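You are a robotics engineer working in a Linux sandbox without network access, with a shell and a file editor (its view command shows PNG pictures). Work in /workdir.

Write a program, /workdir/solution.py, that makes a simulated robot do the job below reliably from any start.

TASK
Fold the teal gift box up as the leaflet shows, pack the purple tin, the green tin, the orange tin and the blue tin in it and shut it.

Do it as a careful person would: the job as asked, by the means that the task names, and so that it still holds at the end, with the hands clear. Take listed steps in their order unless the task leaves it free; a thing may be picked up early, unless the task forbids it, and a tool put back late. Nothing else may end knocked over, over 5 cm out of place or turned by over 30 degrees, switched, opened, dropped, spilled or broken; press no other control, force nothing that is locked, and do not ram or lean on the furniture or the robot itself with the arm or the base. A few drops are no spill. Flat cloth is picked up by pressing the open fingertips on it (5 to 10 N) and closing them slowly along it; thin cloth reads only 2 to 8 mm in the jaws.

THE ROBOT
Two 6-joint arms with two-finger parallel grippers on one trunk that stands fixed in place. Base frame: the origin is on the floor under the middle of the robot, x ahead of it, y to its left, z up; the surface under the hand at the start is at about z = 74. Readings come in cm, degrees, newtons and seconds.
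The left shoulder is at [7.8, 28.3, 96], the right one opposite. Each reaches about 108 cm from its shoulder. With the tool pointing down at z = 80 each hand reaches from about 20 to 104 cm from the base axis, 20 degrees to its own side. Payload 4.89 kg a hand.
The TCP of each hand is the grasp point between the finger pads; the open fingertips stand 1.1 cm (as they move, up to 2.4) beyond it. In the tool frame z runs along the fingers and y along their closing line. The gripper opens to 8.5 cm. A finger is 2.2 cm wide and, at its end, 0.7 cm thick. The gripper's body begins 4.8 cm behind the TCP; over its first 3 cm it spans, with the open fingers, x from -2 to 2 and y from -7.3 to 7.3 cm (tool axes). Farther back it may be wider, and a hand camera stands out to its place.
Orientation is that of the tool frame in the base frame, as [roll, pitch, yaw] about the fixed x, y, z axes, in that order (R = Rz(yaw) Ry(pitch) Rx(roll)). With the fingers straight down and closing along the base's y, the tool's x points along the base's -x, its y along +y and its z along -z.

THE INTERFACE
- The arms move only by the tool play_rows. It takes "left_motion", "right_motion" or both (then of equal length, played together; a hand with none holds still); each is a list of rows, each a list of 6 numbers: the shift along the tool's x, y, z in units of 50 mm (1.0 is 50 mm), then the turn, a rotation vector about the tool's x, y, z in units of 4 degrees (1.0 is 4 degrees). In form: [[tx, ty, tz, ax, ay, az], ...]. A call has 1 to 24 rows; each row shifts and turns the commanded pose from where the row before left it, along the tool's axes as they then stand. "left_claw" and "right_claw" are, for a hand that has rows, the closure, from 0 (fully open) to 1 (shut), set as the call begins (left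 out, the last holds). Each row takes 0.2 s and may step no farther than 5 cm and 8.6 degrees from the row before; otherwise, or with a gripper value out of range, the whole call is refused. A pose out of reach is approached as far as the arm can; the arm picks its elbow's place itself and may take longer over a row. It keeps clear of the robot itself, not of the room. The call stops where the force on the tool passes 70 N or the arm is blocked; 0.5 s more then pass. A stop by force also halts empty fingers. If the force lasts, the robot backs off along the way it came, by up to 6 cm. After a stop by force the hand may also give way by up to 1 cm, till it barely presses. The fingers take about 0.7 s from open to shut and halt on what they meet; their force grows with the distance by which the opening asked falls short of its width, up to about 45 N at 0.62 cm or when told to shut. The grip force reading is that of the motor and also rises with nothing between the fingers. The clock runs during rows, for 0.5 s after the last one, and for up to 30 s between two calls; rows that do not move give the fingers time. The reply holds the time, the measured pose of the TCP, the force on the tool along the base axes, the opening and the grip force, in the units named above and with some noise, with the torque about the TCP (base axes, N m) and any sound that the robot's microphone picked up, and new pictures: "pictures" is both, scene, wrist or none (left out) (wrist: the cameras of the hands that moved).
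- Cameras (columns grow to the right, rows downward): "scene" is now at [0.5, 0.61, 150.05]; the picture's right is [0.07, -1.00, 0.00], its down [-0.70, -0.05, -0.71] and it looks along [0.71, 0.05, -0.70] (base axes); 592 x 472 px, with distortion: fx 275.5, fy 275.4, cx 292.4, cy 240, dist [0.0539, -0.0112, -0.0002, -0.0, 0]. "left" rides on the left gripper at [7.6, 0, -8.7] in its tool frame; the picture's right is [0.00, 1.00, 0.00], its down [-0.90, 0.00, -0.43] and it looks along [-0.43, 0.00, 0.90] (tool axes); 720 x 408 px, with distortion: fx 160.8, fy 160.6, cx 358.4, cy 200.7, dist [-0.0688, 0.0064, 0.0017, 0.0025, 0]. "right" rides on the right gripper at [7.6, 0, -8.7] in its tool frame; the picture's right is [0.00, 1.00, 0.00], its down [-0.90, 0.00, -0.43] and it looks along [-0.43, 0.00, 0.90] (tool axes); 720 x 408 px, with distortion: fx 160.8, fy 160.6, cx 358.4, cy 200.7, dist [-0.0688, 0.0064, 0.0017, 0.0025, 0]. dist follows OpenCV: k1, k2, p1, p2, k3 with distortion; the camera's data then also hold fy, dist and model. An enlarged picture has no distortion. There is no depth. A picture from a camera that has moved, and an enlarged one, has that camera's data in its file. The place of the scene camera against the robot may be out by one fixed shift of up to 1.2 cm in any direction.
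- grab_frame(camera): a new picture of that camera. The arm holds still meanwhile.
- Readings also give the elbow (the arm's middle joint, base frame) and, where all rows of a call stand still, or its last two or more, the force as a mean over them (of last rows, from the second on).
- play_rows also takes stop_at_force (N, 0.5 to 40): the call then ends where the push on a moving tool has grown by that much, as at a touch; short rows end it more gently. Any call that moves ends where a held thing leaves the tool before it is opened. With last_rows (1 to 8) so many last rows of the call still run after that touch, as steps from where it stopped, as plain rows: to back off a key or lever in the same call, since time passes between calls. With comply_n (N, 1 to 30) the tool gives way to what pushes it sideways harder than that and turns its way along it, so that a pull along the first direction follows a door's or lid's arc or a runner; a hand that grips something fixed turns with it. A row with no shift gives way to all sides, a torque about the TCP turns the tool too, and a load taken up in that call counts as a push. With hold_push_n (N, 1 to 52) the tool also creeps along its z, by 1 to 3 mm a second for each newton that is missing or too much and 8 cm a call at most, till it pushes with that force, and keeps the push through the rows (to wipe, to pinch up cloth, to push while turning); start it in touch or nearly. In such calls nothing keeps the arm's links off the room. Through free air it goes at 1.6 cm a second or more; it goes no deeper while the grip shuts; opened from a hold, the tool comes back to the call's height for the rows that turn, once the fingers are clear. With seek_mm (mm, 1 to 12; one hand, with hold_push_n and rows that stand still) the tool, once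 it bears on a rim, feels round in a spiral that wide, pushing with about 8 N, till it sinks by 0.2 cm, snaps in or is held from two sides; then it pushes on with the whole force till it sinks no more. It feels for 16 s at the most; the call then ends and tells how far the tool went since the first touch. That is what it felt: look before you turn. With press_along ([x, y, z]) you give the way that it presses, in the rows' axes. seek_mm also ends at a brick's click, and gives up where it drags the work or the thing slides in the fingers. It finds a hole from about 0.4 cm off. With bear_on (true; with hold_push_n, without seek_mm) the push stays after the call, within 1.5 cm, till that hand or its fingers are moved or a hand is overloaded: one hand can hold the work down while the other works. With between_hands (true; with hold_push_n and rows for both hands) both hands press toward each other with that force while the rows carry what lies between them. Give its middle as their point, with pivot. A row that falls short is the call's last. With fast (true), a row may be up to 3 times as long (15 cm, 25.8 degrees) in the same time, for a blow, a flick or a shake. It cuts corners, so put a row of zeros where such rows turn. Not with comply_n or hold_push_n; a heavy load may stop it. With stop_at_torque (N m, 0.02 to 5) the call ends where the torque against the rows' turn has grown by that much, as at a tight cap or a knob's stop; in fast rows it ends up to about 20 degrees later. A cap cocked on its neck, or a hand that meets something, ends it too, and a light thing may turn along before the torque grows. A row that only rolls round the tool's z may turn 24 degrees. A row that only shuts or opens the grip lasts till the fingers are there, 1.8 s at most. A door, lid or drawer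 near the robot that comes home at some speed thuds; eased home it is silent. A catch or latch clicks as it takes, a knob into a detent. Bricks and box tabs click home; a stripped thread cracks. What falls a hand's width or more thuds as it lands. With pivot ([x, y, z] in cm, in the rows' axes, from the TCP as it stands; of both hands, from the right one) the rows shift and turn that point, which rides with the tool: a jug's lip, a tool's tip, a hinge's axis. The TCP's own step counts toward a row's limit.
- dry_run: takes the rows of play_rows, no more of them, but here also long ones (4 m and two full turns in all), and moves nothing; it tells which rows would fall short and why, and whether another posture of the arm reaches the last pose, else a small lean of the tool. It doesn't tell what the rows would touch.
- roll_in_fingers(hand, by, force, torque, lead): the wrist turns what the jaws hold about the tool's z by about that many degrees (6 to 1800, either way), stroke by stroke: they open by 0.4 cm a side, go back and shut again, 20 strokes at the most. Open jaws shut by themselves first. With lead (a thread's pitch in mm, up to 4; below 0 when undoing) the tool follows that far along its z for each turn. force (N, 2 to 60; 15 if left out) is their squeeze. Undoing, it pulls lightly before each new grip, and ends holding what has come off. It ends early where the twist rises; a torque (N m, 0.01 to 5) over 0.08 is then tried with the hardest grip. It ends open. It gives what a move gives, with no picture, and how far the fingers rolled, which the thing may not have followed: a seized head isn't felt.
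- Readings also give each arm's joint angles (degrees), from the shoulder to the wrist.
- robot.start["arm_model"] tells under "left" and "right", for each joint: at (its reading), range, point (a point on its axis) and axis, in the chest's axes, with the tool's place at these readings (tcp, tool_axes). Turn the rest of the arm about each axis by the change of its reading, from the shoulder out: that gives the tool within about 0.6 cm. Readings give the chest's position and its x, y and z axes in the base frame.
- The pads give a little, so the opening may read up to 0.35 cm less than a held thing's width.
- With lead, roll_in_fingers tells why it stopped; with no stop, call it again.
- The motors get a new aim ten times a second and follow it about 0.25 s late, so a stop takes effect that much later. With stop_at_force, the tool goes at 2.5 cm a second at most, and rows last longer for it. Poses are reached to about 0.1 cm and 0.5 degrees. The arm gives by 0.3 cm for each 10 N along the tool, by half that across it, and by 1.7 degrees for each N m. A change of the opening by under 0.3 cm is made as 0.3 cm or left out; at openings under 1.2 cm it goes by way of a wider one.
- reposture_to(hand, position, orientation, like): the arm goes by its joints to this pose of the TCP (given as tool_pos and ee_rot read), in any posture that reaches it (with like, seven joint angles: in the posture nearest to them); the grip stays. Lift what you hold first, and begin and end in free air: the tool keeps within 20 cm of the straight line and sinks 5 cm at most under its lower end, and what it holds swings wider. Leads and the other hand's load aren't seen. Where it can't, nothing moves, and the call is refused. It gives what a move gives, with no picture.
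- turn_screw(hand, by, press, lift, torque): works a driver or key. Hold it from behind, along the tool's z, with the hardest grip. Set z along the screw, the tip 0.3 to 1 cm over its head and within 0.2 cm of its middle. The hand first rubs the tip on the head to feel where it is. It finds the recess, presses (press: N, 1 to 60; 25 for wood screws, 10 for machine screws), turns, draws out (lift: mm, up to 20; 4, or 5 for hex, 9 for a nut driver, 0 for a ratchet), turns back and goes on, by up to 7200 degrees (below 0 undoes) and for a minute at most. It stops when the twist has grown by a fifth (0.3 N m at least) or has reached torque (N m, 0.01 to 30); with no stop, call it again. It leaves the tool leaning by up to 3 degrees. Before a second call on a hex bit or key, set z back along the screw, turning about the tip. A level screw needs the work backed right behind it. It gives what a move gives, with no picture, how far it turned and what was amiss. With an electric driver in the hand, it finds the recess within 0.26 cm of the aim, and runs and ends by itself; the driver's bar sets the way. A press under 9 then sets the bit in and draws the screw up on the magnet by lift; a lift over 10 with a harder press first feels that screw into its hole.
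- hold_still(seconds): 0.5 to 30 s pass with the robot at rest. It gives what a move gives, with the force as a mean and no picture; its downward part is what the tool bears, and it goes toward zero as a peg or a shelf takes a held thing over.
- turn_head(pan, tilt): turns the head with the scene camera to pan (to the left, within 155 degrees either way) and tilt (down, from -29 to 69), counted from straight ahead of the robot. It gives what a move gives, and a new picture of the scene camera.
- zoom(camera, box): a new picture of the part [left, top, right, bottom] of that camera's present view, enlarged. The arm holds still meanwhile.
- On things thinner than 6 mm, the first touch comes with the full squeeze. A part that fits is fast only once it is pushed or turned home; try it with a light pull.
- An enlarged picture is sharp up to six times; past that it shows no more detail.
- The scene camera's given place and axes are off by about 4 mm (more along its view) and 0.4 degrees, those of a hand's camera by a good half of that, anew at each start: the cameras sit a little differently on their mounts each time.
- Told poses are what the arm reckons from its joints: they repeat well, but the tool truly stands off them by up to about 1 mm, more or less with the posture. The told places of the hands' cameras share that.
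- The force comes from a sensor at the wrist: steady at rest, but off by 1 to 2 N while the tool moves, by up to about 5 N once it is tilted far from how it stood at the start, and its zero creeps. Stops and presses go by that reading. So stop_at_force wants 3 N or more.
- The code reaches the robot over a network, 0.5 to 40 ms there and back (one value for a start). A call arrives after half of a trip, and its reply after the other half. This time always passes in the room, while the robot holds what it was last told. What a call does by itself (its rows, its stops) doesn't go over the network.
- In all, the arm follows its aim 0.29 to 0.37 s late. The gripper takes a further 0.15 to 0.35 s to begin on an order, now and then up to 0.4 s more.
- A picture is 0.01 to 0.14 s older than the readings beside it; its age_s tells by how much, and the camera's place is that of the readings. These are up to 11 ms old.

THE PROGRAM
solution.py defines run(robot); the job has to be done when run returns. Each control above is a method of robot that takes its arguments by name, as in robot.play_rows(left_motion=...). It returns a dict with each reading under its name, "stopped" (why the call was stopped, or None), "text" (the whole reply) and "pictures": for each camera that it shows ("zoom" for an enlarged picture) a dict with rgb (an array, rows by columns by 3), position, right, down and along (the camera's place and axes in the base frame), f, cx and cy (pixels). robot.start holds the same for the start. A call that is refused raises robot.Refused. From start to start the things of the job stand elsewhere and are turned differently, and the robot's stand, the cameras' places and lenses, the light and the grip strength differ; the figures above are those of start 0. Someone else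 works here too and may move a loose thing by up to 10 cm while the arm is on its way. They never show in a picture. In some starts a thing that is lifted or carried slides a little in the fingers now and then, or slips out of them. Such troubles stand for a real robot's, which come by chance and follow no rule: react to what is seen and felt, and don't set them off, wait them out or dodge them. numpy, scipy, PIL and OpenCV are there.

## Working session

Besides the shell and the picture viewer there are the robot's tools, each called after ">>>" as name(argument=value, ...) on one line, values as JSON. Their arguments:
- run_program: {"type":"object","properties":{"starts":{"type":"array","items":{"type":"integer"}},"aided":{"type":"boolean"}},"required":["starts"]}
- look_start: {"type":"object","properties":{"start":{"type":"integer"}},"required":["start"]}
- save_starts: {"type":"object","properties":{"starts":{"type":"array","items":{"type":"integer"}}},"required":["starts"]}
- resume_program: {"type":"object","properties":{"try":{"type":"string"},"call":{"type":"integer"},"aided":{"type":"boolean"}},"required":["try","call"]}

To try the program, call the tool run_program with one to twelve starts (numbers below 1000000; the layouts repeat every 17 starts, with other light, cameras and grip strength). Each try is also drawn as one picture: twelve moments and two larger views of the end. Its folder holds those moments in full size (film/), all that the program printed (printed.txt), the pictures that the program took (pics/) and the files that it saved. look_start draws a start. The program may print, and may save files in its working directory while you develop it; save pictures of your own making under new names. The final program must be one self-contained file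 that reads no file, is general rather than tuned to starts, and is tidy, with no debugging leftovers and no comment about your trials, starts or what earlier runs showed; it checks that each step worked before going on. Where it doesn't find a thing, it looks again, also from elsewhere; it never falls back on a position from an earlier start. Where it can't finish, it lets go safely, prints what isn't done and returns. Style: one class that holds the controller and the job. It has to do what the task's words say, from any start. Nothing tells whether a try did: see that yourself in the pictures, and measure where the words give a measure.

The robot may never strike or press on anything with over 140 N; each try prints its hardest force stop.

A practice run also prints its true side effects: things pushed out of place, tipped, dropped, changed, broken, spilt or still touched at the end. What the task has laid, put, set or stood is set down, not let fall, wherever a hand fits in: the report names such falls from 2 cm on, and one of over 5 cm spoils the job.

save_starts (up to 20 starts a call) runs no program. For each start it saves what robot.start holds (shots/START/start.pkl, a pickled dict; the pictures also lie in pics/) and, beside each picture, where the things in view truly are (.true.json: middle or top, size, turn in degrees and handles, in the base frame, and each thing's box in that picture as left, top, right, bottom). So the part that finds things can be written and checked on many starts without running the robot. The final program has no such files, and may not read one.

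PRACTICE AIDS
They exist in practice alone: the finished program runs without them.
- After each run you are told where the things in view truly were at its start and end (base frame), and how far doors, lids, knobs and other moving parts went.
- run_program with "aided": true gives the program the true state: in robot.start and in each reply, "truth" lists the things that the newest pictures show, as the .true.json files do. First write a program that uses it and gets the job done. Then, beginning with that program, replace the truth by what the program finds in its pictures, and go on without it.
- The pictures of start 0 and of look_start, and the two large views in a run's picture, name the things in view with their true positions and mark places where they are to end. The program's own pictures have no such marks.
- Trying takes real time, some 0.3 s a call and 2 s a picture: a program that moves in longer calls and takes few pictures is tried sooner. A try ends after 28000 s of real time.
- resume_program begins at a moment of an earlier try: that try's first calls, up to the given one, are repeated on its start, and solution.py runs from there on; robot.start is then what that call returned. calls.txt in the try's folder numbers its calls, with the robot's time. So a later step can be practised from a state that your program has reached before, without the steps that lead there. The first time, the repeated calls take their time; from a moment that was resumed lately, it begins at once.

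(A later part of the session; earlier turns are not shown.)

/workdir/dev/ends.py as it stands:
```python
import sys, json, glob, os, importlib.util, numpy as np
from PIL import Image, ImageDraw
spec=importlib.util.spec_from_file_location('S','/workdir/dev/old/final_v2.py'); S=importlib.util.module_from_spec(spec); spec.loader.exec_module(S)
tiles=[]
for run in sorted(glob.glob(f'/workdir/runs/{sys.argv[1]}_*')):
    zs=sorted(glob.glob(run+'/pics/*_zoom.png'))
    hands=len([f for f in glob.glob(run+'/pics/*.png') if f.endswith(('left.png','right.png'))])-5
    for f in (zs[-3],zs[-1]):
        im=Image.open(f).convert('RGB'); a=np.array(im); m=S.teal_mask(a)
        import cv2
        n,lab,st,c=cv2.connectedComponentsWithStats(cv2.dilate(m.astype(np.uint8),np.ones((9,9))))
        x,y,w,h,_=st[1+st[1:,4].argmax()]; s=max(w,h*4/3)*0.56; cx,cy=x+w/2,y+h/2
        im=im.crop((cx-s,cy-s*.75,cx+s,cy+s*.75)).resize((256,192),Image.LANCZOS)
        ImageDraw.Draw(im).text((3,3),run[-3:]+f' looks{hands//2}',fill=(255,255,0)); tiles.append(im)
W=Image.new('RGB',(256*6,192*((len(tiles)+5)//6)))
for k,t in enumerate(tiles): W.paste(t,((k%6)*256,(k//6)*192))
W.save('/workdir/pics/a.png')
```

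View /workdir/pics/a.png

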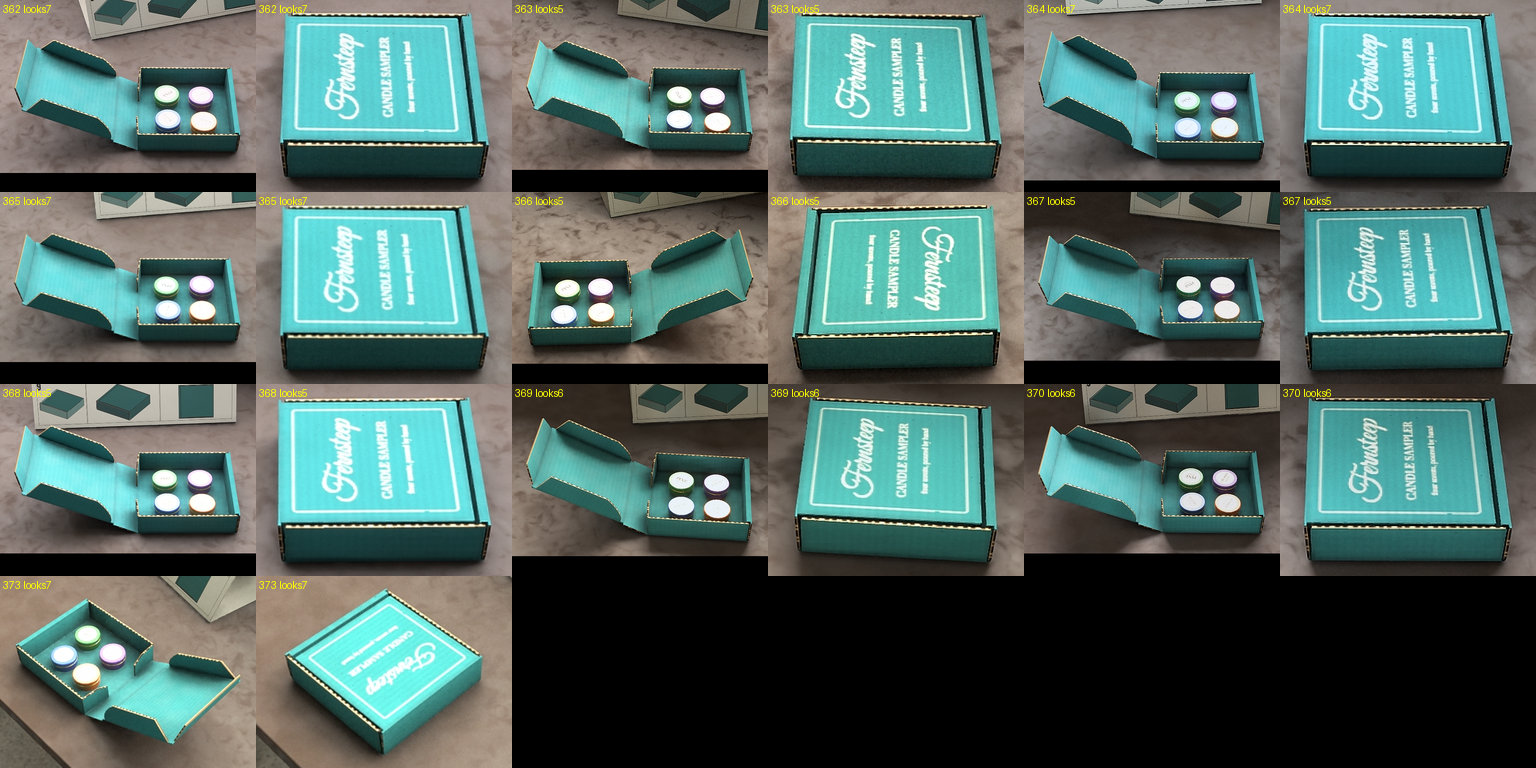

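>>> run_program(starts=[371,372,374,375,376,377,378,381,383,390])

```text
start 371: the program ran to its end; ended at 709 s after 321 calls; force stops 0; side effects: none; picture: runs/152_start371/film.png
truly, at the start (base frame, cm): teal gift box middle [75.7, 4.3, 74.1], turned 177.0 degrees; purple tin middle [92.6, -24.8, 75.1], turned -34.0 degrees; teal gift box inside top [75.7, 4.1, 74.3], turned 177.0 degrees; green tin middle [82.5, 43.5, 75.1], turned -1.0 degrees; orange tin middle [67.3, -34.9, 75.1], turned 80.0 degrees; blue tin middle [69.4, 31.8, 75.1], turned -151.0 degrees; teal gift box lid flap middle [74.3, -26.6, 74.1], turned to 0.0 degrees (shut 90.0, open 0.0); teal gift box right lid wing middle [65.4, -16.6, 74.1], turned to 0.0 degrees (shut 90.0, open 0.0); teal gift box lid middle [74.7, -16.8, 74.1], turned to 0.0 degrees (shut 90.0, open 0.0); teal gift box left lid wing middle [84.1, -17.5, 74.1], turned to 0.0 degrees (shut 90.0, open 0.0); teal gift box right front ear middle [66.0, 15.8, 74.1], turned to -0.0 degrees (shut 90.0, open 0.0); teal gift box right back ear middle [64.9, -6.0, 74.1], turned to 0.0 degrees (shut 90.0, open 0.0); teal gift box back wall middle [75.2, -6.5, 74.1], turned to -0.0 degrees (shut 90.0, open 0.0); teal gift box inner wall middle [76.5, 20.1, 74.1], turned to 0.0 degrees (shut 90.0, open 0.0); teal gift box wall top middle [76.4, 17.6, 74.1], turned to -0.0 degrees (shut 90.0, open 0.0); teal gift box front wall middle [76.2, 15.1, 74.1], turned to -0.0 degrees (shut 90.0, open 0.0)
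truly, at the end (base frame, cm): teal gift box middle [71.4, 6.8, 74.1], turned -180.0 degrees; purple tin middle [74.5, 3.6, 75.4], turned -85.0 degrees; teal gift box inside top [71.4, 6.6, 74.3], turned -180.0 degrees; green tin middle [74.9, 10.1, 75.4], turned 43.0 degrees; orange tin middle [68.2, 3.4, 75.4], turned 120.0 degrees; blue tin middle [68.4, 9.6, 75.4], turned 171.0 degrees
truly, parts that move: teal gift box lid flap turns from 90 (shut) to 0 (open) degrees: 0 at the start, 0 to 95.2 on the way, 85.9 at the end; teal gift box right lid wing turns from 90 (shut) to 0 (open) degrees: 0 at the start, 0 to 163.3 on the way, 96.7 at the end; teal gift box lid turns from 90 (shut) to 0 (open) degrees: 0 at the start, -1.1 to 93.6 on the way, 93.6 at the end; teal gift box left lid wing turns from 90 (shut) to 0 (open) degrees: 0 at the start, 0 to 162.2 on the way, 96 at the end; teal gift box right front ear turns from 90 (shut) to 0 (open) degrees: -0 at the start, -13.5 to 159.8 on the way, 89.5 at the end; teal gift box right back ear turns from 90 (shut) to 0 (open) degrees: 0 at the start, -13.5 to 149.6 on the way, 89.3 at the end; teal gift box back wall turns from 90 (shut) to 0 (open) degrees: -0 at the start, -0.2 to 87.1 on the way, 87.1 at the end; teal gift box inner wall turns from 90 (shut) to 0 (open) degrees: 0 at the start, 0 to 108.3 on the way, 88.7 at the end
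The box is folded, packed and shut.

start 372: the program ran to its end; ended at 790 s after 390 calls; force stops 0; side effects: none; picture: runs/152_start372/film.png
truly, at the start (base frame, cm): teal gift box middle [71.6, -4.7, 74.1], turned 37.0 degrees; purple tin middle [64.9, -29.1, 75.1], turned 61.0 degrees; teal gift box inside top [71.5, -4.5, 74.3], turned 37.0 degrees; green tin middle [91.0, 31.1, 75.1], turned 63.0 degrees; orange tin middle [85.3, -32.2, 75.1], turned -41.0 degrees; blue tin middle [74.8, 23.5, 75.1], turned 157.0 degrees; teal gift box right lid wing middle [66.3, 18.1, 74.1], turned to 0.0 degrees (shut 90.0, open 0.0); teal gift box lid middle [58.9, 12.3, 74.1], turned to -0.0 degrees (shut 90.0, open 0.0); teal gift box lid flap middle [53.1, 20.1, 74.1], turned to 0.0 degrees (shut 90.0, open 0.0); teal gift box right back ear middle [73.4, 10.1, 74.1], turned to 0.0 degrees (shut 90.0, open 0.0); teal gift box back wall middle [65.1, 4.0, 74.1], turned to -0.0 degrees (shut 90.0, open 0.0); teal gift box left lid wing middle [51.3, 6.9, 74.1], turned to 0.0 degrees (shut 90.0, open 0.0); teal gift box left front ear middle [69.9, -19.7, 74.1], turned to -0.0 degrees (shut 90.0, open 0.0); teal gift box left back ear middle [56.9, -2.2, 74.1], turned to 0.0 degrees (shut 90.0, open 0.0); teal gift box left side middle [63.3, -10.9, 74.1], turned to 0.0 degrees (shut 90.0, open 0.0); teal gift box right side middle [79.9, 1.5, 74.1], turned to 0.0 degrees (shut 90.0, open 0.0)
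truly, at the end (base frame, cm): teal gift box middle [71.5, -6.7, 74.1], turned 0.0 degrees; purple tin middle [74.3, -9.5, 75.4], turned 3.0 degrees; teal gift box inside top [71.5, -6.6, 74.3], turned 0.0 degrees; green tin middle [74.9, -3.4, 75.4], turned 116.0 degrees; orange tin middle [67.8, -10.2, 75.4], turned -7.0 degrees; blue tin middle [68.2, -3.4, 75.4], turned 127.0 degrees
truly, parts that move: teal gift box right lid wing turns from 90 (shut) to 0 (open) degrees: 0 at the start, 0 to 161.9 on the way, 95.7 at the end; teal gift box lid turns from 90 (shut) to 0 (open) degrees: -0 at the start, -1.4 to 93.3 on the way, 93.3 at the end; teal gift box lid flap turns from 90 (shut) to 0 (open) degrees: 0 at the start, 0 to 93.6 on the way, 86.1 at the end; teal gift box right back ear turns from 90 (shut) to 0 (open) degrees: 0 at the start, -12.6 to 147.7 on the way, 84.2 at the end; teal gift box back wall turns from 90 (shut) to 0 (open) degrees: -0 at the start, -0.2 to 87.1 on the way, 87.1 at the end; teal gift box left lid wing turns from 90 (shut) to 0 (open) degrees: 0 at the start, 0 to 162.5 on the way, 96.1 at the end; teal gift box left front ear turns from 90 (shut) to 0 (open) degrees: -0 at the start, -13.6 to 161.4 on the way, 89.5 at the end; teal gift box left back ear turns from 90 (shut) to 0 (open) degrees: 0 at the start, -13.6 to 150.6 on the way, 89.3 at the end
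The box is folded, packed and shut.

start 374: the program ran to its end; ended at 759 s after 356 calls; force stops 0; side effects: none; picture: runs/152_start374/film.png
truly, at the start (base frame, cm): teal gift box middle [76.9, 8.8, 74.1], turned 9.0 degrees; purple tin middle [80.6, -19.3, 75.1], turned -122.0 degrees; teal gift box inside top [76.9, 9.0, 74.3], turned 9.0 degrees; green tin middle [62.9, 47.6, 75.1], turned 110.0 degrees; orange tin middle [84.1, -33.5, 75.1], turned 47.0 degrees; blue tin middle [95.4, 26.5, 75.1], turned 107.0 degrees; teal gift box left lid wing middle [64.2, 28.5, 74.1], turned to 0.0 degrees (shut 90.0, open 0.0); teal gift box left back ear middle [65.0, 17.8, 74.1], turned to 0.0 degrees (shut 90.0, open 0.0); teal gift box left front ear middle [68.5, -3.7, 74.1], turned to -0.0 degrees (shut 90.0, open 0.0); teal gift box left side middle [66.7, 7.2, 74.1], turned to 0.0 degrees (shut 90.0, open 0.0); teal gift box lid middle [73.5, 29.7, 74.1], turned to 0.0 degrees (shut 90.0, open 0.0); teal gift box back wall middle [75.1, 19.5, 74.1], turned to -0.0 degrees (shut 90.0, open 0.0); teal gift box lid flap middle [71.9, 39.4, 74.1], turned to 0.0 degrees (shut 90.0, open 0.0); teal gift box inner wall middle [79.4, -6.7, 74.1], turned to 0.0 degrees (shut 90.0, open 0.0); teal gift box wall top middle [79.0, -4.3, 74.1], turned to 0.0 degrees (shut 90.0, open 0.0); teal gift box front wall middle [78.6, -1.9, 74.1], turned to -0.0 degrees (shut 90.0, open 0.0)
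truly, at the end (base frame, cm): teal gift box middle [71.3, -6.9, 74.1], turned 1.0 degrees; purple tin middle [74.8, -10.1, 75.4], turned 176.0 degrees; teal gift box inside top [71.3, -6.7, 74.3], turned 1.0 degrees; green tin middle [74.5, -3.6, 75.4], turned 149.0 degrees; orange tin middle [68.3, -9.7, 75.4], turned 86.0 degrees; blue tin middle [67.9, -3.5, 75.4], turned 73.0 degrees
truly, parts that move: teal gift box left lid wing turns from 90 (shut) to 0 (open) degrees: 0 at the start, 0 to 162.5 on the way, 96.3 at the end; teal gift box left back ear turns from 90 (shut) to 0 (open) degrees: 0 at the start, -14.4 to 150.3 on the way, 89.3 at the end; teal gift box left front ear turns from 90 (shut) to 0 (open) degrees: -0 at the start, -14.4 to 161.1 on the way, 89.5 at the end; teal gift box left side turns from 90 (shut) to 0 (open) degrees: 0 at the start, 0 to 141.2 on the way, 89.3 at the end; teal gift box lid turns from 90 (shut) to 0 (open) degrees: 0 at the start, -1.1 to 93.5 on the way, 93.5 at the end; teal gift box back wall turns from 90 (shut) to 0 (open) degrees: -0 at the start, -0.2 to 87.1 on the way, 87.1 at the end; teal gift box lid flap turns from 90 (shut) to 0 (open) degrees: 0 at the start, 0 to 96.7 on the way, 86 at the end; teal gift box inner wall turns from 90 (shut) to 0 (open) degrees: 0 at the start, 0 to 108.8 on the way, 88.5 at the end
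The box is folded, packed and shut.

start 375: the program ran to its end; ended at 874 s after 420 calls; force stops 0; side effects: none; picture: runs/152_start375/film.png
truly, at the start (base frame, cm): teal gift box middle [76.1, -11.7, 74.1], turned 32.0 degrees; purple tin middle [70.3, -37.5, 75.1], turned 18.0 degrees; teal gift box inside top [76.0, -11.6, 74.3], turned 32.0 degrees; green tin middle [75.3, 31.8, 75.1], turned 126.0 degrees; orange tin middle [71.9, -46.3, 75.1], turned -160.0 degrees; blue tin middle [79.3, 22.1, 75.1], turned -129.0 degrees; teal gift box left front ear middle [73.2, -26.5, 74.1], turned to -0.0 degrees (shut 90.0, open 0.0); teal gift box left side middle [67.3, -17.2, 74.1], turned to 0.0 degrees (shut 90.0, open 0.0); teal gift box lid flap middle [59.6, 14.5, 74.1], turned to 0.0 degrees (shut 90.0, open 0.0); teal gift box front wall middle [81.8, -20.9, 74.1], turned to -0.0 degrees (shut 90.0, open 0.0); teal gift box wall top middle [83.2, -23.0, 74.1], turned to -0.0 degrees (shut 90.0, open 0.0); teal gift box inner wall middle [84.5, -25.1, 74.1], turned to 0.0 degrees (shut 90.0, open 0.0); teal gift box lid middle [64.8, 6.2, 74.1], turned to -0.0 degrees (shut 90.0, open 0.0); teal gift box right lid wing middle [72.6, 11.4, 74.1], turned to 0.0 degrees (shut 90.0, open 0.0); teal gift box left back ear middle [61.6, -8.1, 74.1], turned to 0.0 degrees (shut 90.0, open 0.0); teal gift box left lid wing middle [56.8, 1.4, 74.1], turned to 0.0 degrees (shut 90.0, open 0.0)
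truly, at the end (base frame, cm): teal gift box middle [75.8, -7.0, 74.1], turned -1.0 degrees; blue tin middle [72.5, -3.6, 75.4], turned -161.0 degrees
truly, parts that move: teal gift box left front ear turns from 90 (shut) to 0 (open) degrees: -0 at the start, -12.4 to 161.3 on the way, 89.5 at the end; teal gift box left side turns from 90 (shut) to 0 (open) degrees: 0 at the start, 0 to 140.3 on the way, 89.6 at the end; teal gift box lid flap turns from 90 (shut) to 0 (open) degrees: 0 at the start, 0 to 97.2 on the way, 86.5 at the end; teal gift box front wall turns from 90 (shut) to 0 (open) degrees: -0 at the start, -0.1 to 93.4 on the way, 89.3 at the end; teal gift box wall top turns from 90 (shut) to 0 (open) degrees: -0 at the start, -0 to 97.8 on the way, 92.6 at the end; teal gift box inner wall turns from 90 (shut) to 0 (open) degrees: 0 at the start, 0 to 109.4 on the way, 86.4 at the end; teal gift box lid turns from 90 (shut) to 0 (open) degrees: -0 at the start, -3 to 92.8 on the way, 92.8 at the end; teal gift box right lid wing turns from 90 (shut) to 0 (open) degrees: 0 at the start, 0 to 164.2 on the way, 97.2 at the end
The box is folded, packed and shut.

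start 376: the program ran to its end; ended at 784 s after 378 calls; force stops 0; side effects: none; picture: runs/152_start376/film.png
truly, at the start (base frame, cm): teal gift box middle [74.0, -7.2, 74.1], turned -22.0 degrees; purple tin middle [88.2, -24.9, 75.1], turned -138.0 degrees; teal gift box inside top [74.0, -7.1, 74.3], turned -22.0 degrees; green tin middle [65.0, 29.0, 75.1], turned 8.0 degrees; orange tin middle [77.4, -37.8, 75.1], turned -88.0 degrees; blue tin middle [74.0, 30.8, 75.1], turned 146.0 degrees; teal gift box inner wall middle [68.0, -21.9, 74.1], turned to 0.0 degrees (shut 90.0, open 0.0); teal gift box wall top middle [69.0, -19.6, 74.1], turned to 0.0 degrees (shut 90.0, open 0.0); teal gift box front wall middle [69.9, -17.3, 74.1], turned to -0.0 degrees (shut 90.0, open 0.0); teal gift box right front ear middle [79.4, -21.3, 74.1], turned to -0.0 degrees (shut 90.0, open 0.0); teal gift box left back ear middle [68.5, 6.6, 74.1], turned to 0.0 degrees (shut 90.0, open 0.0); teal gift box left lid wing middle [73.4, 16.1, 74.1], turned to 0.0 degrees (shut 90.0, open 0.0); teal gift box left front ear middle [60.3, -13.6, 74.1], turned to -0.0 degrees (shut 90.0, open 0.0); teal gift box left side middle [64.4, -3.4, 74.1], turned to 0.0 degrees (shut 90.0, open 0.0); teal gift box right side middle [83.5, -11.1, 74.1], turned to 0.0 degrees (shut 90.0, open 0.0); teal gift box lid middle [81.9, 12.3, 74.1], turned to 0.0 degrees (shut 90.0, open 0.0)
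truly, at the end (base frame, cm): teal gift box middle [71.4, -6.8, 74.1], turned -3.0 degrees; purple tin middle [74.5, -10.1, 75.4], turned 162.0 degrees; teal gift box inside top [71.4, -6.6, 74.3], turned -3.0 degrees; green tin middle [74.8, -3.8, 75.4], turned 62.0 degrees; orange tin middle [68.2, -9.5, 75.4], turned -50.0 degrees; blue tin middle [68.1, -3.2, 75.4], turned 121.0 degrees
truly, parts that move: teal gift box inner wall turns from 90 (shut) to 0 (open) degrees: 0 at the start, 0 to 108.4 on the way, 88.9 at the end; teal gift box wall top turns from 90 (shut) to 0 (open) degrees: 0 at the start, 0 to 97.8 on the way, 90.2 at the end; teal gift box front wall turns from 90 (shut) to 0 (open) degrees: -0 at the start, -0.2 to 93.2 on the way, 89.3 at the end; teal gift box right front ear turns from 90 (shut) to 0 (open) degrees: -0 at the start, -18.9 to 159.9 on the way, 89.5 at the end; teal gift box left back ear turns from 90 (shut) to 0 (open) degrees: 0 at the start, -13.3 to 149.9 on the way, 89.3 at the end; teal gift box left lid wing turns from 90 (shut) to 0 (open) degrees: 0 at the start, 0 to 162 on the way, 96 at the end; teal gift box left front ear turns from 90 (shut) to 0 (open) degrees: -0 at the start, -13.3 to 159.8 on the way, 89.5 at the end; teal gift box left side turns from 90 (shut) to 0 (open) degrees: 0 at the start, 0 to 140.7 on the way, 89.2 at the end
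The box is folded, packed and shut.

start 377: the program ran to its end; ended at 711 s after 336 calls; force stops 0; side effects: none; picture: runs/152_start377/film.png
truly, at the start (base frame, cm): teal gift box middle [71.8, -8.5, 74.1], turned -13.0 degrees; purple tin middle [61.8, -35.0, 75.1], turned 94.0 degrees; teal gift box inside top [71.8, -8.3, 74.3], turned -13.0 degrees; green tin middle [78.5, 32.1, 75.1], turned -63.0 degrees; orange tin middle [86.6, -34.6, 75.1], turned -85.0 degrees; blue tin middle [89.0, 24.0, 75.1], turned -32.0 degrees; teal gift box left front ear middle [59.2, -16.8, 74.1], turned to -0.0 degrees (shut 90.0, open 0.0); teal gift box inner wall middle [68.1, -23.8, 74.1], turned to 0.0 degrees (shut 90.0, open 0.0); teal gift box wall top middle [68.7, -21.4, 74.1], turned to -0.0 degrees (shut 90.0, open 0.0); teal gift box front wall middle [69.3, -19.0, 74.1], turned to -0.0 degrees (shut 90.0, open 0.0); teal gift box left back ear middle [64.3, 4.4, 74.1], turned to 0.0 degrees (shut 90.0, open 0.0); teal gift box left lid wing middle [67.7, 14.5, 74.1], turned to 0.0 degrees (shut 90.0, open 0.0); teal gift box left side middle [61.8, -6.1, 74.1], turned to 0.0 degrees (shut 90.0, open 0.0); teal gift box right front ear middle [79.2, -21.6, 74.1], turned to -0.0 degrees (shut 90.0, open 0.0); teal gift box lid middle [76.7, 12.1, 74.1], turned to 0.0 degrees (shut 90.0, open 0.0); teal gift box back wall middle [74.3, 2.0, 74.1], turned to -0.0 degrees (shut 90.0, open 0.0)
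truly, at the end (base frame, cm): teal gift box middle [71.5, -6.5, 74.1], turned 0.0 degrees; purple tin middle [74.8, -9.8, 75.4], turned 42.0 degrees; teal gift box inside top [71.5, -6.3, 74.3], turned 0.0 degrees; green tin middle [75.0, -2.9, 75.4], turned -11.0 degrees; orange tin middle [68.4, -9.6, 75.4], turned -45.0 degrees; blue tin middle [68.5, -3.7, 75.4], turned -50.0 degrees
truly, parts that move: teal gift box left front ear turns from 90 (shut) to 0 (open) degrees: -0 at the start, -23.8 to 160 on the way, 89.5 at the end; teal gift box inner wall turns from 90 (shut) to 0 (open) degrees: 0 at the start, 0 to 108.7 on the way, 89.6 at the end; teal gift box wall top turns from 90 (shut) to 0 (open) degrees: -0 at the start, -0 to 97.4 on the way, 89.4 at the end; teal gift box front wall turns from 90 (shut) to 0 (open) degrees: -0 at the start, -0.2 to 93.2 on the way, 89.3 at the end; teal gift box left back ear turns from 90 (shut) to 0 (open) degrees: 0 at the start, -23.8 to 151.6 on the way, 89.4 at the end; teal gift box left lid wing turns from 90 (shut) to 0 (open) degrees: 0 at the start, 0 to 165.7 on the way, 98.3 at the end; teal gift box left side turns from 90 (shut) to 0 (open) degrees: 0 at the start, 0 to 144.5 on the way, 89.4 at the end; teal gift box right front ear turns from 90 (shut) to 0 (open) degrees: -0 at the start, -21 to 159.8 on the way, 89.5 at the end
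The box is folded, packed and shut.

start 378: the program ran to its end; ended at 712 s after 334 calls; force stops 0; side effects: none; picture: runs/152_start378/film.png
truly, at the start (base frame, cm): teal gift box middle [77.3, -8.7, 74.1], turned -1.0 degrees; purple tin middle [77.5, -34.3, 75.1], turned -49.0 degrees; teal gift box inside top [77.3, -8.5, 74.3], turned -1.0 degrees; green tin middle [66.2, 30.1, 75.1], turned 141.0 degrees; orange tin middle [91.8, -32.4, 75.1], turned -51.0 degrees; blue tin middle [75.7, 42.9, 75.1], turned -109.0 degrees; teal gift box left front ear middle [66.8, -19.5, 74.1], turned to -0.0 degrees (shut 90.0, open 0.0); teal gift box inner wall middle [77.0, -24.5, 74.1], turned to 0.0 degrees (shut 90.0, open 0.0); teal gift box wall top middle [77.0, -22.0, 74.1], turned to 0.0 degrees (shut 90.0, open 0.0); teal gift box front wall middle [77.1, -19.5, 74.1], turned to -0.0 degrees (shut 90.0, open 0.0); teal gift box left lid wing middle [68.4, 12.9, 74.1], turned to 0.0 degrees (shut 90.0, open 0.0); teal gift box lid flap middle [78.0, 22.3, 74.1], turned to 0.0 degrees (shut 90.0, open 0.0); teal gift box lid middle [77.8, 12.4, 74.1], turned to 0.0 degrees (shut 90.0, open 0.0); teal gift box left side middle [67.0, -8.5, 74.1], turned to 0.0 degrees (shut 90.0, open 0.0); teal gift box right front ear middle [87.4, -20.0, 74.1], turned to -0.0 degrees (shut 90.0, open 0.0); teal gift box left back ear middle [67.2, 2.3, 74.1], turned to 0.0 degrees (shut 90.0, open 0.0)
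truly, at the end (base frame, cm): teal gift box middle [71.6, -6.8, 74.1], turned -1.0 degrees; purple tin middle [74.7, -9.9, 75.4], turned -102.0 degrees; teal gift box inside top [71.6, -6.6, 74.3], turned -1.0 degrees; green tin middle [74.9, -3.5, 75.4], turned -165.0 degrees; orange tin middle [68.3, -9.9, 75.4], turned -13.0 degrees; blue tin middle [68.6, -3.7, 75.4], turned -156.0 degrees
truly, parts that move: teal gift box left front ear turns from 90 (shut) to 0 (open) degrees: -0 at the start, -22.4 to 159.7 on the way, 89.5 at the end; teal gift box inner wall turns from 90 (shut) to 0 (open) degrees: 0 at the start, 0 to 110.1 on the way, 88.8 at the end; teal gift box wall top turns from 90 (shut) to 0 (open) degrees: 0 at the start, 0 to 98 on the way, 90.3 at the end; teal gift box front wall turns from 90 (shut) to 0 (open) degrees: -0 at the start, -0.2 to 93.2 on the way, 89.3 at the end; teal gift box left lid wing turns from 90 (shut) to 0 (open) degrees: 0 at the start, 0 to 164.3 on the way, 97.4 at the end; teal gift box lid flap turns from 90 (shut) to 0 (open) degrees: 0 at the start, 0 to 96.7 on the way, 85.8 at the end; teal gift box lid turns from 90 (shut) to 0 (open) degrees: 0 at the start, -1.3 to 93.7 on the way, 93.7 at the end; teal gift box left side turns from 90 (shut) to 0 (open) degrees: 0 at the start, 0 to 144 on the way, 89.3 at the end
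The box is folded, packed and shut.

start 381: the program ran to its end; ended at 861 s after 428 calls; force stops 0; side effects: none; picture: runs/152_start381/film.png
truly, at the start (base frame, cm): teal gift box middle [73.6, 7.1, 74.1], turned -48.0 degrees; purple tin middle [68.8, -32.4, 75.1], turned -25.0 degrees; teal gift box inside top [73.7, 7.2, 74.3], turned -48.0 degrees; green tin middle [74.9, 33.3, 75.1], turned -111.0 degrees; orange tin middle [73.7, -17.5, 75.1], turned 115.0 degrees; blue tin middle [87.8, 41.2, 75.1], turned -176.0 degrees; teal gift box right front ear middle [72.2, -7.9, 74.1], turned to -0.0 degrees (shut 90.0, open 0.0); teal gift box inner wall middle [61.9, -3.4, 74.1], turned to 0.0 degrees (shut 90.0, open 0.0); teal gift box left side middle [66.8, 14.8, 74.1], turned to 0.0 degrees (shut 90.0, open 0.0); teal gift box wall top middle [63.7, -1.7, 74.1], turned to -0.0 degrees (shut 90.0, open 0.0); teal gift box left back ear middle [74.8, 22.0, 74.1], turned to 0.0 degrees (shut 90.0, open 0.0); teal gift box front wall middle [65.5, -0.1, 74.1], turned to -0.0 degrees (shut 90.0, open 0.0); teal gift box left front ear middle [58.5, 7.5, 74.1], turned to -0.0 degrees (shut 90.0, open 0.0); teal gift box left lid wing middle [83.4, 28.4, 74.1], turned to 0.0 degrees (shut 90.0, open 0.0); teal gift box right side middle [80.5, -0.6, 74.1], turned to 0.0 degrees (shut 90.0, open 0.0); teal gift box back wall middle [81.7, 14.3, 74.1], turned to -0.0 degrees (shut 90.0, open 0.0)
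truly, at the end (base frame, cm): teal gift box middle [71.5, -7.1, 74.1], turned 0.0 degrees; green tin middle [75.2, -3.2, 75.4], turned -57.0 degrees; blue tin middle [68.6, -4.0, 75.4], turned 140.0 degrees
truly, parts that move: teal gift box right front ear turns from 90 (shut) to 0 (open) degrees: -0 at the start, -14.3 to 159.4 on the way, 89.5 at the end; teal gift box inner wall turns from 90 (shut) to 0 (open) degrees: 0 at the start, 0 to 109.5 on the way, 87.6 at the end; teal gift box left side turns from 90 (shut) to 0 (open) degrees: 0 at the start, 0 to 141.5 on the way, 89.4 at the end; teal gift box wall top turns from 90 (shut) to 0 (open) degrees: -0 at the start, -0 to 98.2 on the way, 91.5 at the end; teal gift box left back ear turns from 90 (shut) to 0 (open) degrees: 0 at the start, -14.9 to 148.3 on the way, 89.3 at the end; teal gift box front wall turns from 90 (shut) to 0 (open) degrees: -0 at the start, -0.2 to 95.9 on the way, 89.3 at the end; teal gift box left front ear turns from 90 (shut) to 0 (open) degrees: -0 at the start, -14.9 to 162.6 on the way, 89.5 at the end; teal gift box left lid wing turns from 90 (shut) to 0 (open) degrees: 0 at the start, 0 to 163.2 on the way, 96.6 at the end
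The box is folded, packed and shut.

start 383: the program ran to its end; ended at 711 s after 332 calls; force stops 0; side effects: none; picture: runs/152_start383/film.png
truly, at the start (base frame, cm): teal gift box middle [73.8, 3.3, 74.1], turned 172.0 degrees; purple tin middle [80.6, -37.0, 75.1], turned 118.0 degrees; teal gift box inside top [73.8, 3.1, 74.3], turned 172.0 degrees; green tin middle [77.3, 30.3, 75.1], turned -110.0 degrees; orange tin middle [68.4, -39.8, 75.1], turned 86.0 degrees; blue tin middle [95.5, 27.4, 75.1], turned -130.0 degrees; teal gift box right front ear middle [65.1, 15.6, 74.1], turned to -0.0 degrees (shut 90.0, open 0.0); teal gift box lid flap middle [69.5, -27.4, 74.1], turned to 0.0 degrees (shut 90.0, open 0.0); teal gift box inner wall middle [76.0, 18.9, 74.1], turned to 0.0 degrees (shut 90.0, open 0.0); teal gift box wall top middle [75.6, 16.5, 74.1], turned to -0.0 degrees (shut 90.0, open 0.0); teal gift box lid middle [70.9, -17.6, 74.1], turned to 0.0 degrees (shut 90.0, open 0.0); teal gift box front wall middle [75.3, 14.0, 74.1], turned to -0.0 degrees (shut 90.0, open 0.0); teal gift box right lid wing middle [61.6, -16.6, 74.1], turned to 0.0 degrees (shut 90.0, open 0.0); teal gift box right side middle [63.6, 4.7, 74.1], turned to 0.0 degrees (shut 90.0, open 0.0); teal gift box left lid wing middle [80.1, -19.2, 74.1], turned to 0.0 degrees (shut 90.0, open 0.0); teal gift box back wall middle [72.3, -7.4, 74.1], turned to -0.0 degrees (shut 90.0, open 0.0)
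truly, at the end (base frame, cm): teal gift box middle [71.4, 6.8, 74.1], turned -178.0 degrees; purple tin middle [74.9, 3.5, 75.4], turned 72.0 degrees; teal gift box inside top [71.5, 6.6, 74.3], turned -178.0 degrees; green tin middle [74.7, 10.2, 75.4], turned -54.0 degrees; orange tin middle [68.5, 3.7, 75.4], turned 131.0 degrees; blue tin middle [68.3, 9.6, 75.4], turned -164.0 degrees
truly, parts that move: teal gift box right front ear turns from 90 (shut) to 0 (open) degrees: -0 at the start, -21.6 to 160.3 on the way, 89.5 at the end; teal gift box lid flap turns from 90 (shut) to 0 (open) degrees: 0 at the start, 0 to 99.4 on the way, 86.1 at the end; teal gift box inner wall turns from 90 (shut) to 0 (open) degrees: 0 at the start, 0 to 108.6 on the way, 88.7 at the end; teal gift box wall top turns from 90 (shut) to 0 (open) degrees: -0 at the start, -0 to 97.8 on the way, 90.4 at the end; teal gift box lid turns from 90 (shut) to 0 (open) degrees: 0 at the start, -1.2 to 93.3 on the way, 93.3 at the end; teal gift box front wall turns from 90 (shut) to 0 (open) degrees: -0 at the start, -0.2 to 93.3 on the way, 89.3 at the end; teal gift box right lid wing turns from 90 (shut) to 0 (open) degrees: 0 at the start, 0 to 161.5 on the way, 95.7 at the end; teal gift box right side turns from 90 (shut) to 0 (open) degrees: 0 at the start, 0 to 143.7 on the way, 89.3 at the end
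The box is folded, packed and shut.

start 390: the program ran to its end; ended at 953 s after 445 calls; force stops 0; side effects: none; picture: runs/152_start390/film.png
truly, at the start (base frame, cm): teal gift box middle [72.5, 7.2, 74.1], turned 86.0 degrees; purple tin middle [65.1, -11.7, 75.1], turned 47.0 degrees; teal gift box inside top [72.4, 7.2, 74.3], turned 86.0 degrees; green tin middle [89.9, 27.4, 75.1], turned 61.0 degrees; orange tin middle [57.3, -17.6, 75.1], turned 119.0 degrees; blue tin middle [104.9, 23.8, 75.1], turned 132.0 degrees; teal gift box left back ear middle [61.0, -2.2, 74.1], turned to 0.0 degrees (shut 90.0, open 0.0); teal gift box left lid wing middle [50.5, -0.5, 74.1], turned to 0.0 degrees (shut 90.0, open 0.0); teal gift box right back ear middle [62.6, 18.3, 74.1], turned to 0.0 degrees (shut 90.0, open 0.0); teal gift box left side middle [71.7, -3.1, 74.1], turned to 0.0 degrees (shut 90.0, open 0.0); teal gift box right side middle [73.3, 17.5, 74.1], turned to 0.0 degrees (shut 90.0, open 0.0); teal gift box right lid wing middle [51.9, 18.2, 74.1], turned to 0.0 degrees (shut 90.0, open 0.0); teal gift box back wall middle [61.7, 8.0, 74.1], turned to -0.0 degrees (shut 90.0, open 0.0); teal gift box right front ear middle [84.3, 16.6, 74.1], turned to -0.0 degrees (shut 90.0, open 0.0); teal gift box left front ear middle [82.7, -3.9, 74.1], turned to -0.0 degrees (shut 90.0, open 0.0); teal gift box lid middle [51.5, 8.9, 74.1], turned to -0.0 degrees (shut 90.0, open 0.0)
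truly, at the end (base frame, cm): teal gift box middle [68.9, 10.7, 74.1], turned 134.0 degrees; purple tin middle [68.6, 5.8, 75.4], turned -72.0 degrees; teal gift box inside top [68.8, 10.6, 74.3], turned 134.0 degrees; green tin middle [73.6, 10.6, 75.4], turned 71.0 degrees; orange tin middle [64.4, 10.5, 75.4], turned 93.0 degrees; blue tin middle [68.7, 14.7, 75.4], turned 54.0 degrees
truly, parts that move: teal gift box left back ear turns from 90 (shut) to 0 (open) degrees: 0 at the start, -21.4 to 147.3 on the way, 83.9 at the end; teal gift box left lid wing turns from 90 (shut) to 0 (open) degrees: 0 at the start, 0 to 159.5 on the way, 94.2 at the end; teal gift box right back ear turns from 90 (shut) to 0 (open) degrees: 0 at the start, -13.4 to 147.4 on the way, 89.3 at the end; teal gift box left side turns from 90 (shut) to 0 (open) degrees: 0 at the start, 0 to 143.6 on the way, 89.2 at the end; teal gift box right side turns from 90 (shut) to 0 (open) degrees: 0 at the start, 0 to 140.8 on the way, 89.3 at the end; teal gift box right lid wing turns from 90 (shut) to 0 (open) degrees: 0 at the start, 0 to 159.1 on the way, 94 at the end; teal gift box back wall turns from 90 (shut) to 0 (open) degrees: -0 at the start, -1.3 to 87.1 on the way, 87.1 at the end; teal gift box right front ear turns from 90 (shut) to 0 (open) degrees: -0 at the start, -13.4 to 161.8 on the way, 89.5 at the end
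The box is folded, packed and shut.
```

```bash
cd /workdir; python3 dev/ends.py 152; cat > dev/grips.py <<'EOF'
import sys,glob,re
for pre in sys.argv[1:]:
  for run in sorted(glob.glob(f'/workdir/runs/{pre}_*')):
    s=''.join({'play_rows':'p','zoom':'z','grab_frame':'g','hold_still':'h','turn_head':'t'}.get(l.split()[3],'?') for l in open(run+'/calls.txt') if len(l.split())>3)
    print(run[-3:],[(m.start(),len(m.group(1))) for m in re.finditer(r'gzp+gz(p*)',s)])
EOF
python3 dev/grips.py 151 152
```

```text
362 [(24, 11), (40, 10), (271, 6), (285, 10), (303, 11), (322, 10), (340, 11)]
363 [(24, 10), (258, 10), (276, 11), (295, 10), (313, 11)]
364 [(24, 11), (40, 10), (72, 10), (376, 10), (394, 11), (413, 10), (431, 11)]
365 [(24, 6), (35, 10), (56, 10), (296, 10), (314, 11), (333, 10), (351, 11)]
366 [(24, 10), (244, 11), (263, 10), (281, 11), (300, 10)]
367 [(226, 10), (244, 11), (263, 10), (284, 5), (297, 11)]
368 [(24, 10), (259, 10), (277, 11), (296, 10), (314, 11)]
369 [(24, 11), (40, 10), (273, 10), (291, 11), (310, 10), (328, 11)]
370 [(24, 11), (40, 10), (277, 10), (295, 11), (314, 10), (332, 11)]
373 [(24, 11), (40, 10), (285, 11), (304, 10), (322, 11), (341, 10), (359, 10)]
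371 [(233, 11), (252, 10), (270, 11), (289, 10)]
372 [(21, 1), (35, 11), (51, 10), (302, 10), (320, 11), (339, 10), (357, 11)]
374 [(26, 10), (268, 10), (286, 11), (305, 10), (323, 11)]
375 [(24, 11), (40, 10), (332, 10), (350, 11), (369, 10), (387, 11)]
376 [(24, 11), (40, 10), (290, 10), (308, 11), (327, 10), (345, 11)]
377 [(24, 10), (245, 10), (263, 11), (282, 10), (303, 11)]
378 [(24, 10), (246, 10), (264, 11), (283, 10), (301, 11)]
381 [(24, 11), (40, 10), (72, 10), (326, 10), (344, 11), (363, 6), (377, 10), (395, 11)]
383 [(24, 10), (244, 11), (263, 10), (281, 11), (300, 10)]
390 [(24, 11), (40, 10), (338, 11), (357, 10), (375, 11), (394, 10), (412, 10)]
```

View /workdir/pics/a.png

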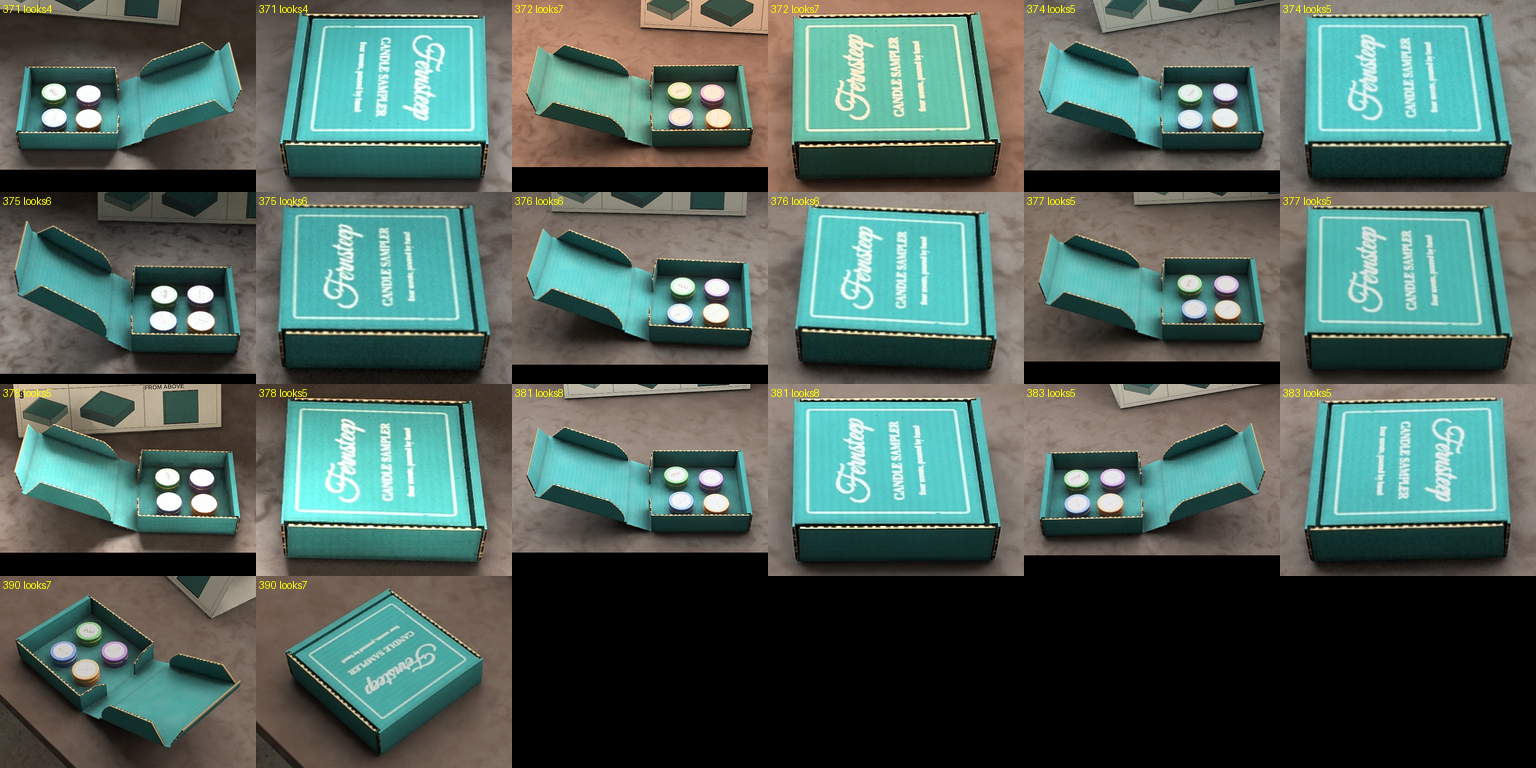

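```bash
cd /workdir && cmp solution.py dev/old/final_v5.py && echo "identical to final_v5" && python3 -c "import ast;t=ast.parse(open('solution.py').read());print([ (type(n).__name__, getattr(n,'name','')) for n in t.body if isinstance(n,(ast.ClassDef,ast.FunctionDef))])" && wc -l solution.py && (grep -nE "open\(|pickle|imread|imwrite|np\.load|truth|TODO|debug" solution.py || echo "no file access / truth / debug leftovers") && ls -d runs/15[12]_* | tr '\n' ' '
```

```text
identical to final_v5
[('FunctionDef', 'blank_panels'), ('FunctionDef', 'outline_samples'), ('FunctionDef', 'sin'), ('FunctionDef', 'cos'), ('FunctionDef', 'unit'), ('FunctionDef', 'level'), ('FunctionDef', 'heading_of'), ('FunctionDef', 'wrap'), ('FunctionDef', 'turned'), ('FunctionDef', 'tool_axes'), ('FunctionDef', 'leaning'), ('FunctionDef', 'in_steps'), ('FunctionDef', 'as_rows'), ('FunctionDef', 'stretch'), ('FunctionDef', 'within_reach'), ('FunctionDef', 'hand_for'), ('FunctionDef', 'sides_toward'), ('FunctionDef', 'finger_reach'), ('FunctionDef', 'place_panels'), ('FunctionDef', 'blank_clearance'), ('FunctionDef', 'slope'), ('FunctionDef', 'beside'), ('FunctionDef', 'on_tin'), ('FunctionDef', 'remounted'), ('FunctionDef', 'project'), ('FunctionDef', 'sample'), ('FunctionDef', 'plane_grid'), ('FunctionDef', 'teal_and_light'), ('FunctionDef', 'teal_mask'), ('FunctionDef', 'covered'), ('FunctionDef', 'expected_edges'), ('FunctionDef', 'find_edges'), ('FunctionDef', 'fit_edges'), ('FunctionDef', 'count_edges'), ('FunctionDef', 'edge_support'), ('FunctionDef', 'match_silhouette'), ('FunctionDef', 'find_table_edge'), ('FunctionDef', 'colour_mask'), ('FunctionDef', 'find_tin'), ('FunctionDef', 'match_tins'), ('FunctionDef', 'fit_tin'), ('FunctionDef', 'find_tops'), ('ClassDef', 'GiftBoxJob'), ('FunctionDef',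 'run')]
1559 solution.py
no file access / truth / debug leftovers
runs/151_start362 runs/151_start363 runs/151_start364 runs/151_start365 runs/151_start366 runs/151_start367 runs/151_start368 runs/151_start369 runs/151_start370 runs/151_start373 runs/152_start371 runs/152_start372 runs/152_start374 runs/152_start375 runs/152_start376 runs/152_start377 runs/152_start378 runs/152_start381 runs/152_start383 runs/152_start390 
```

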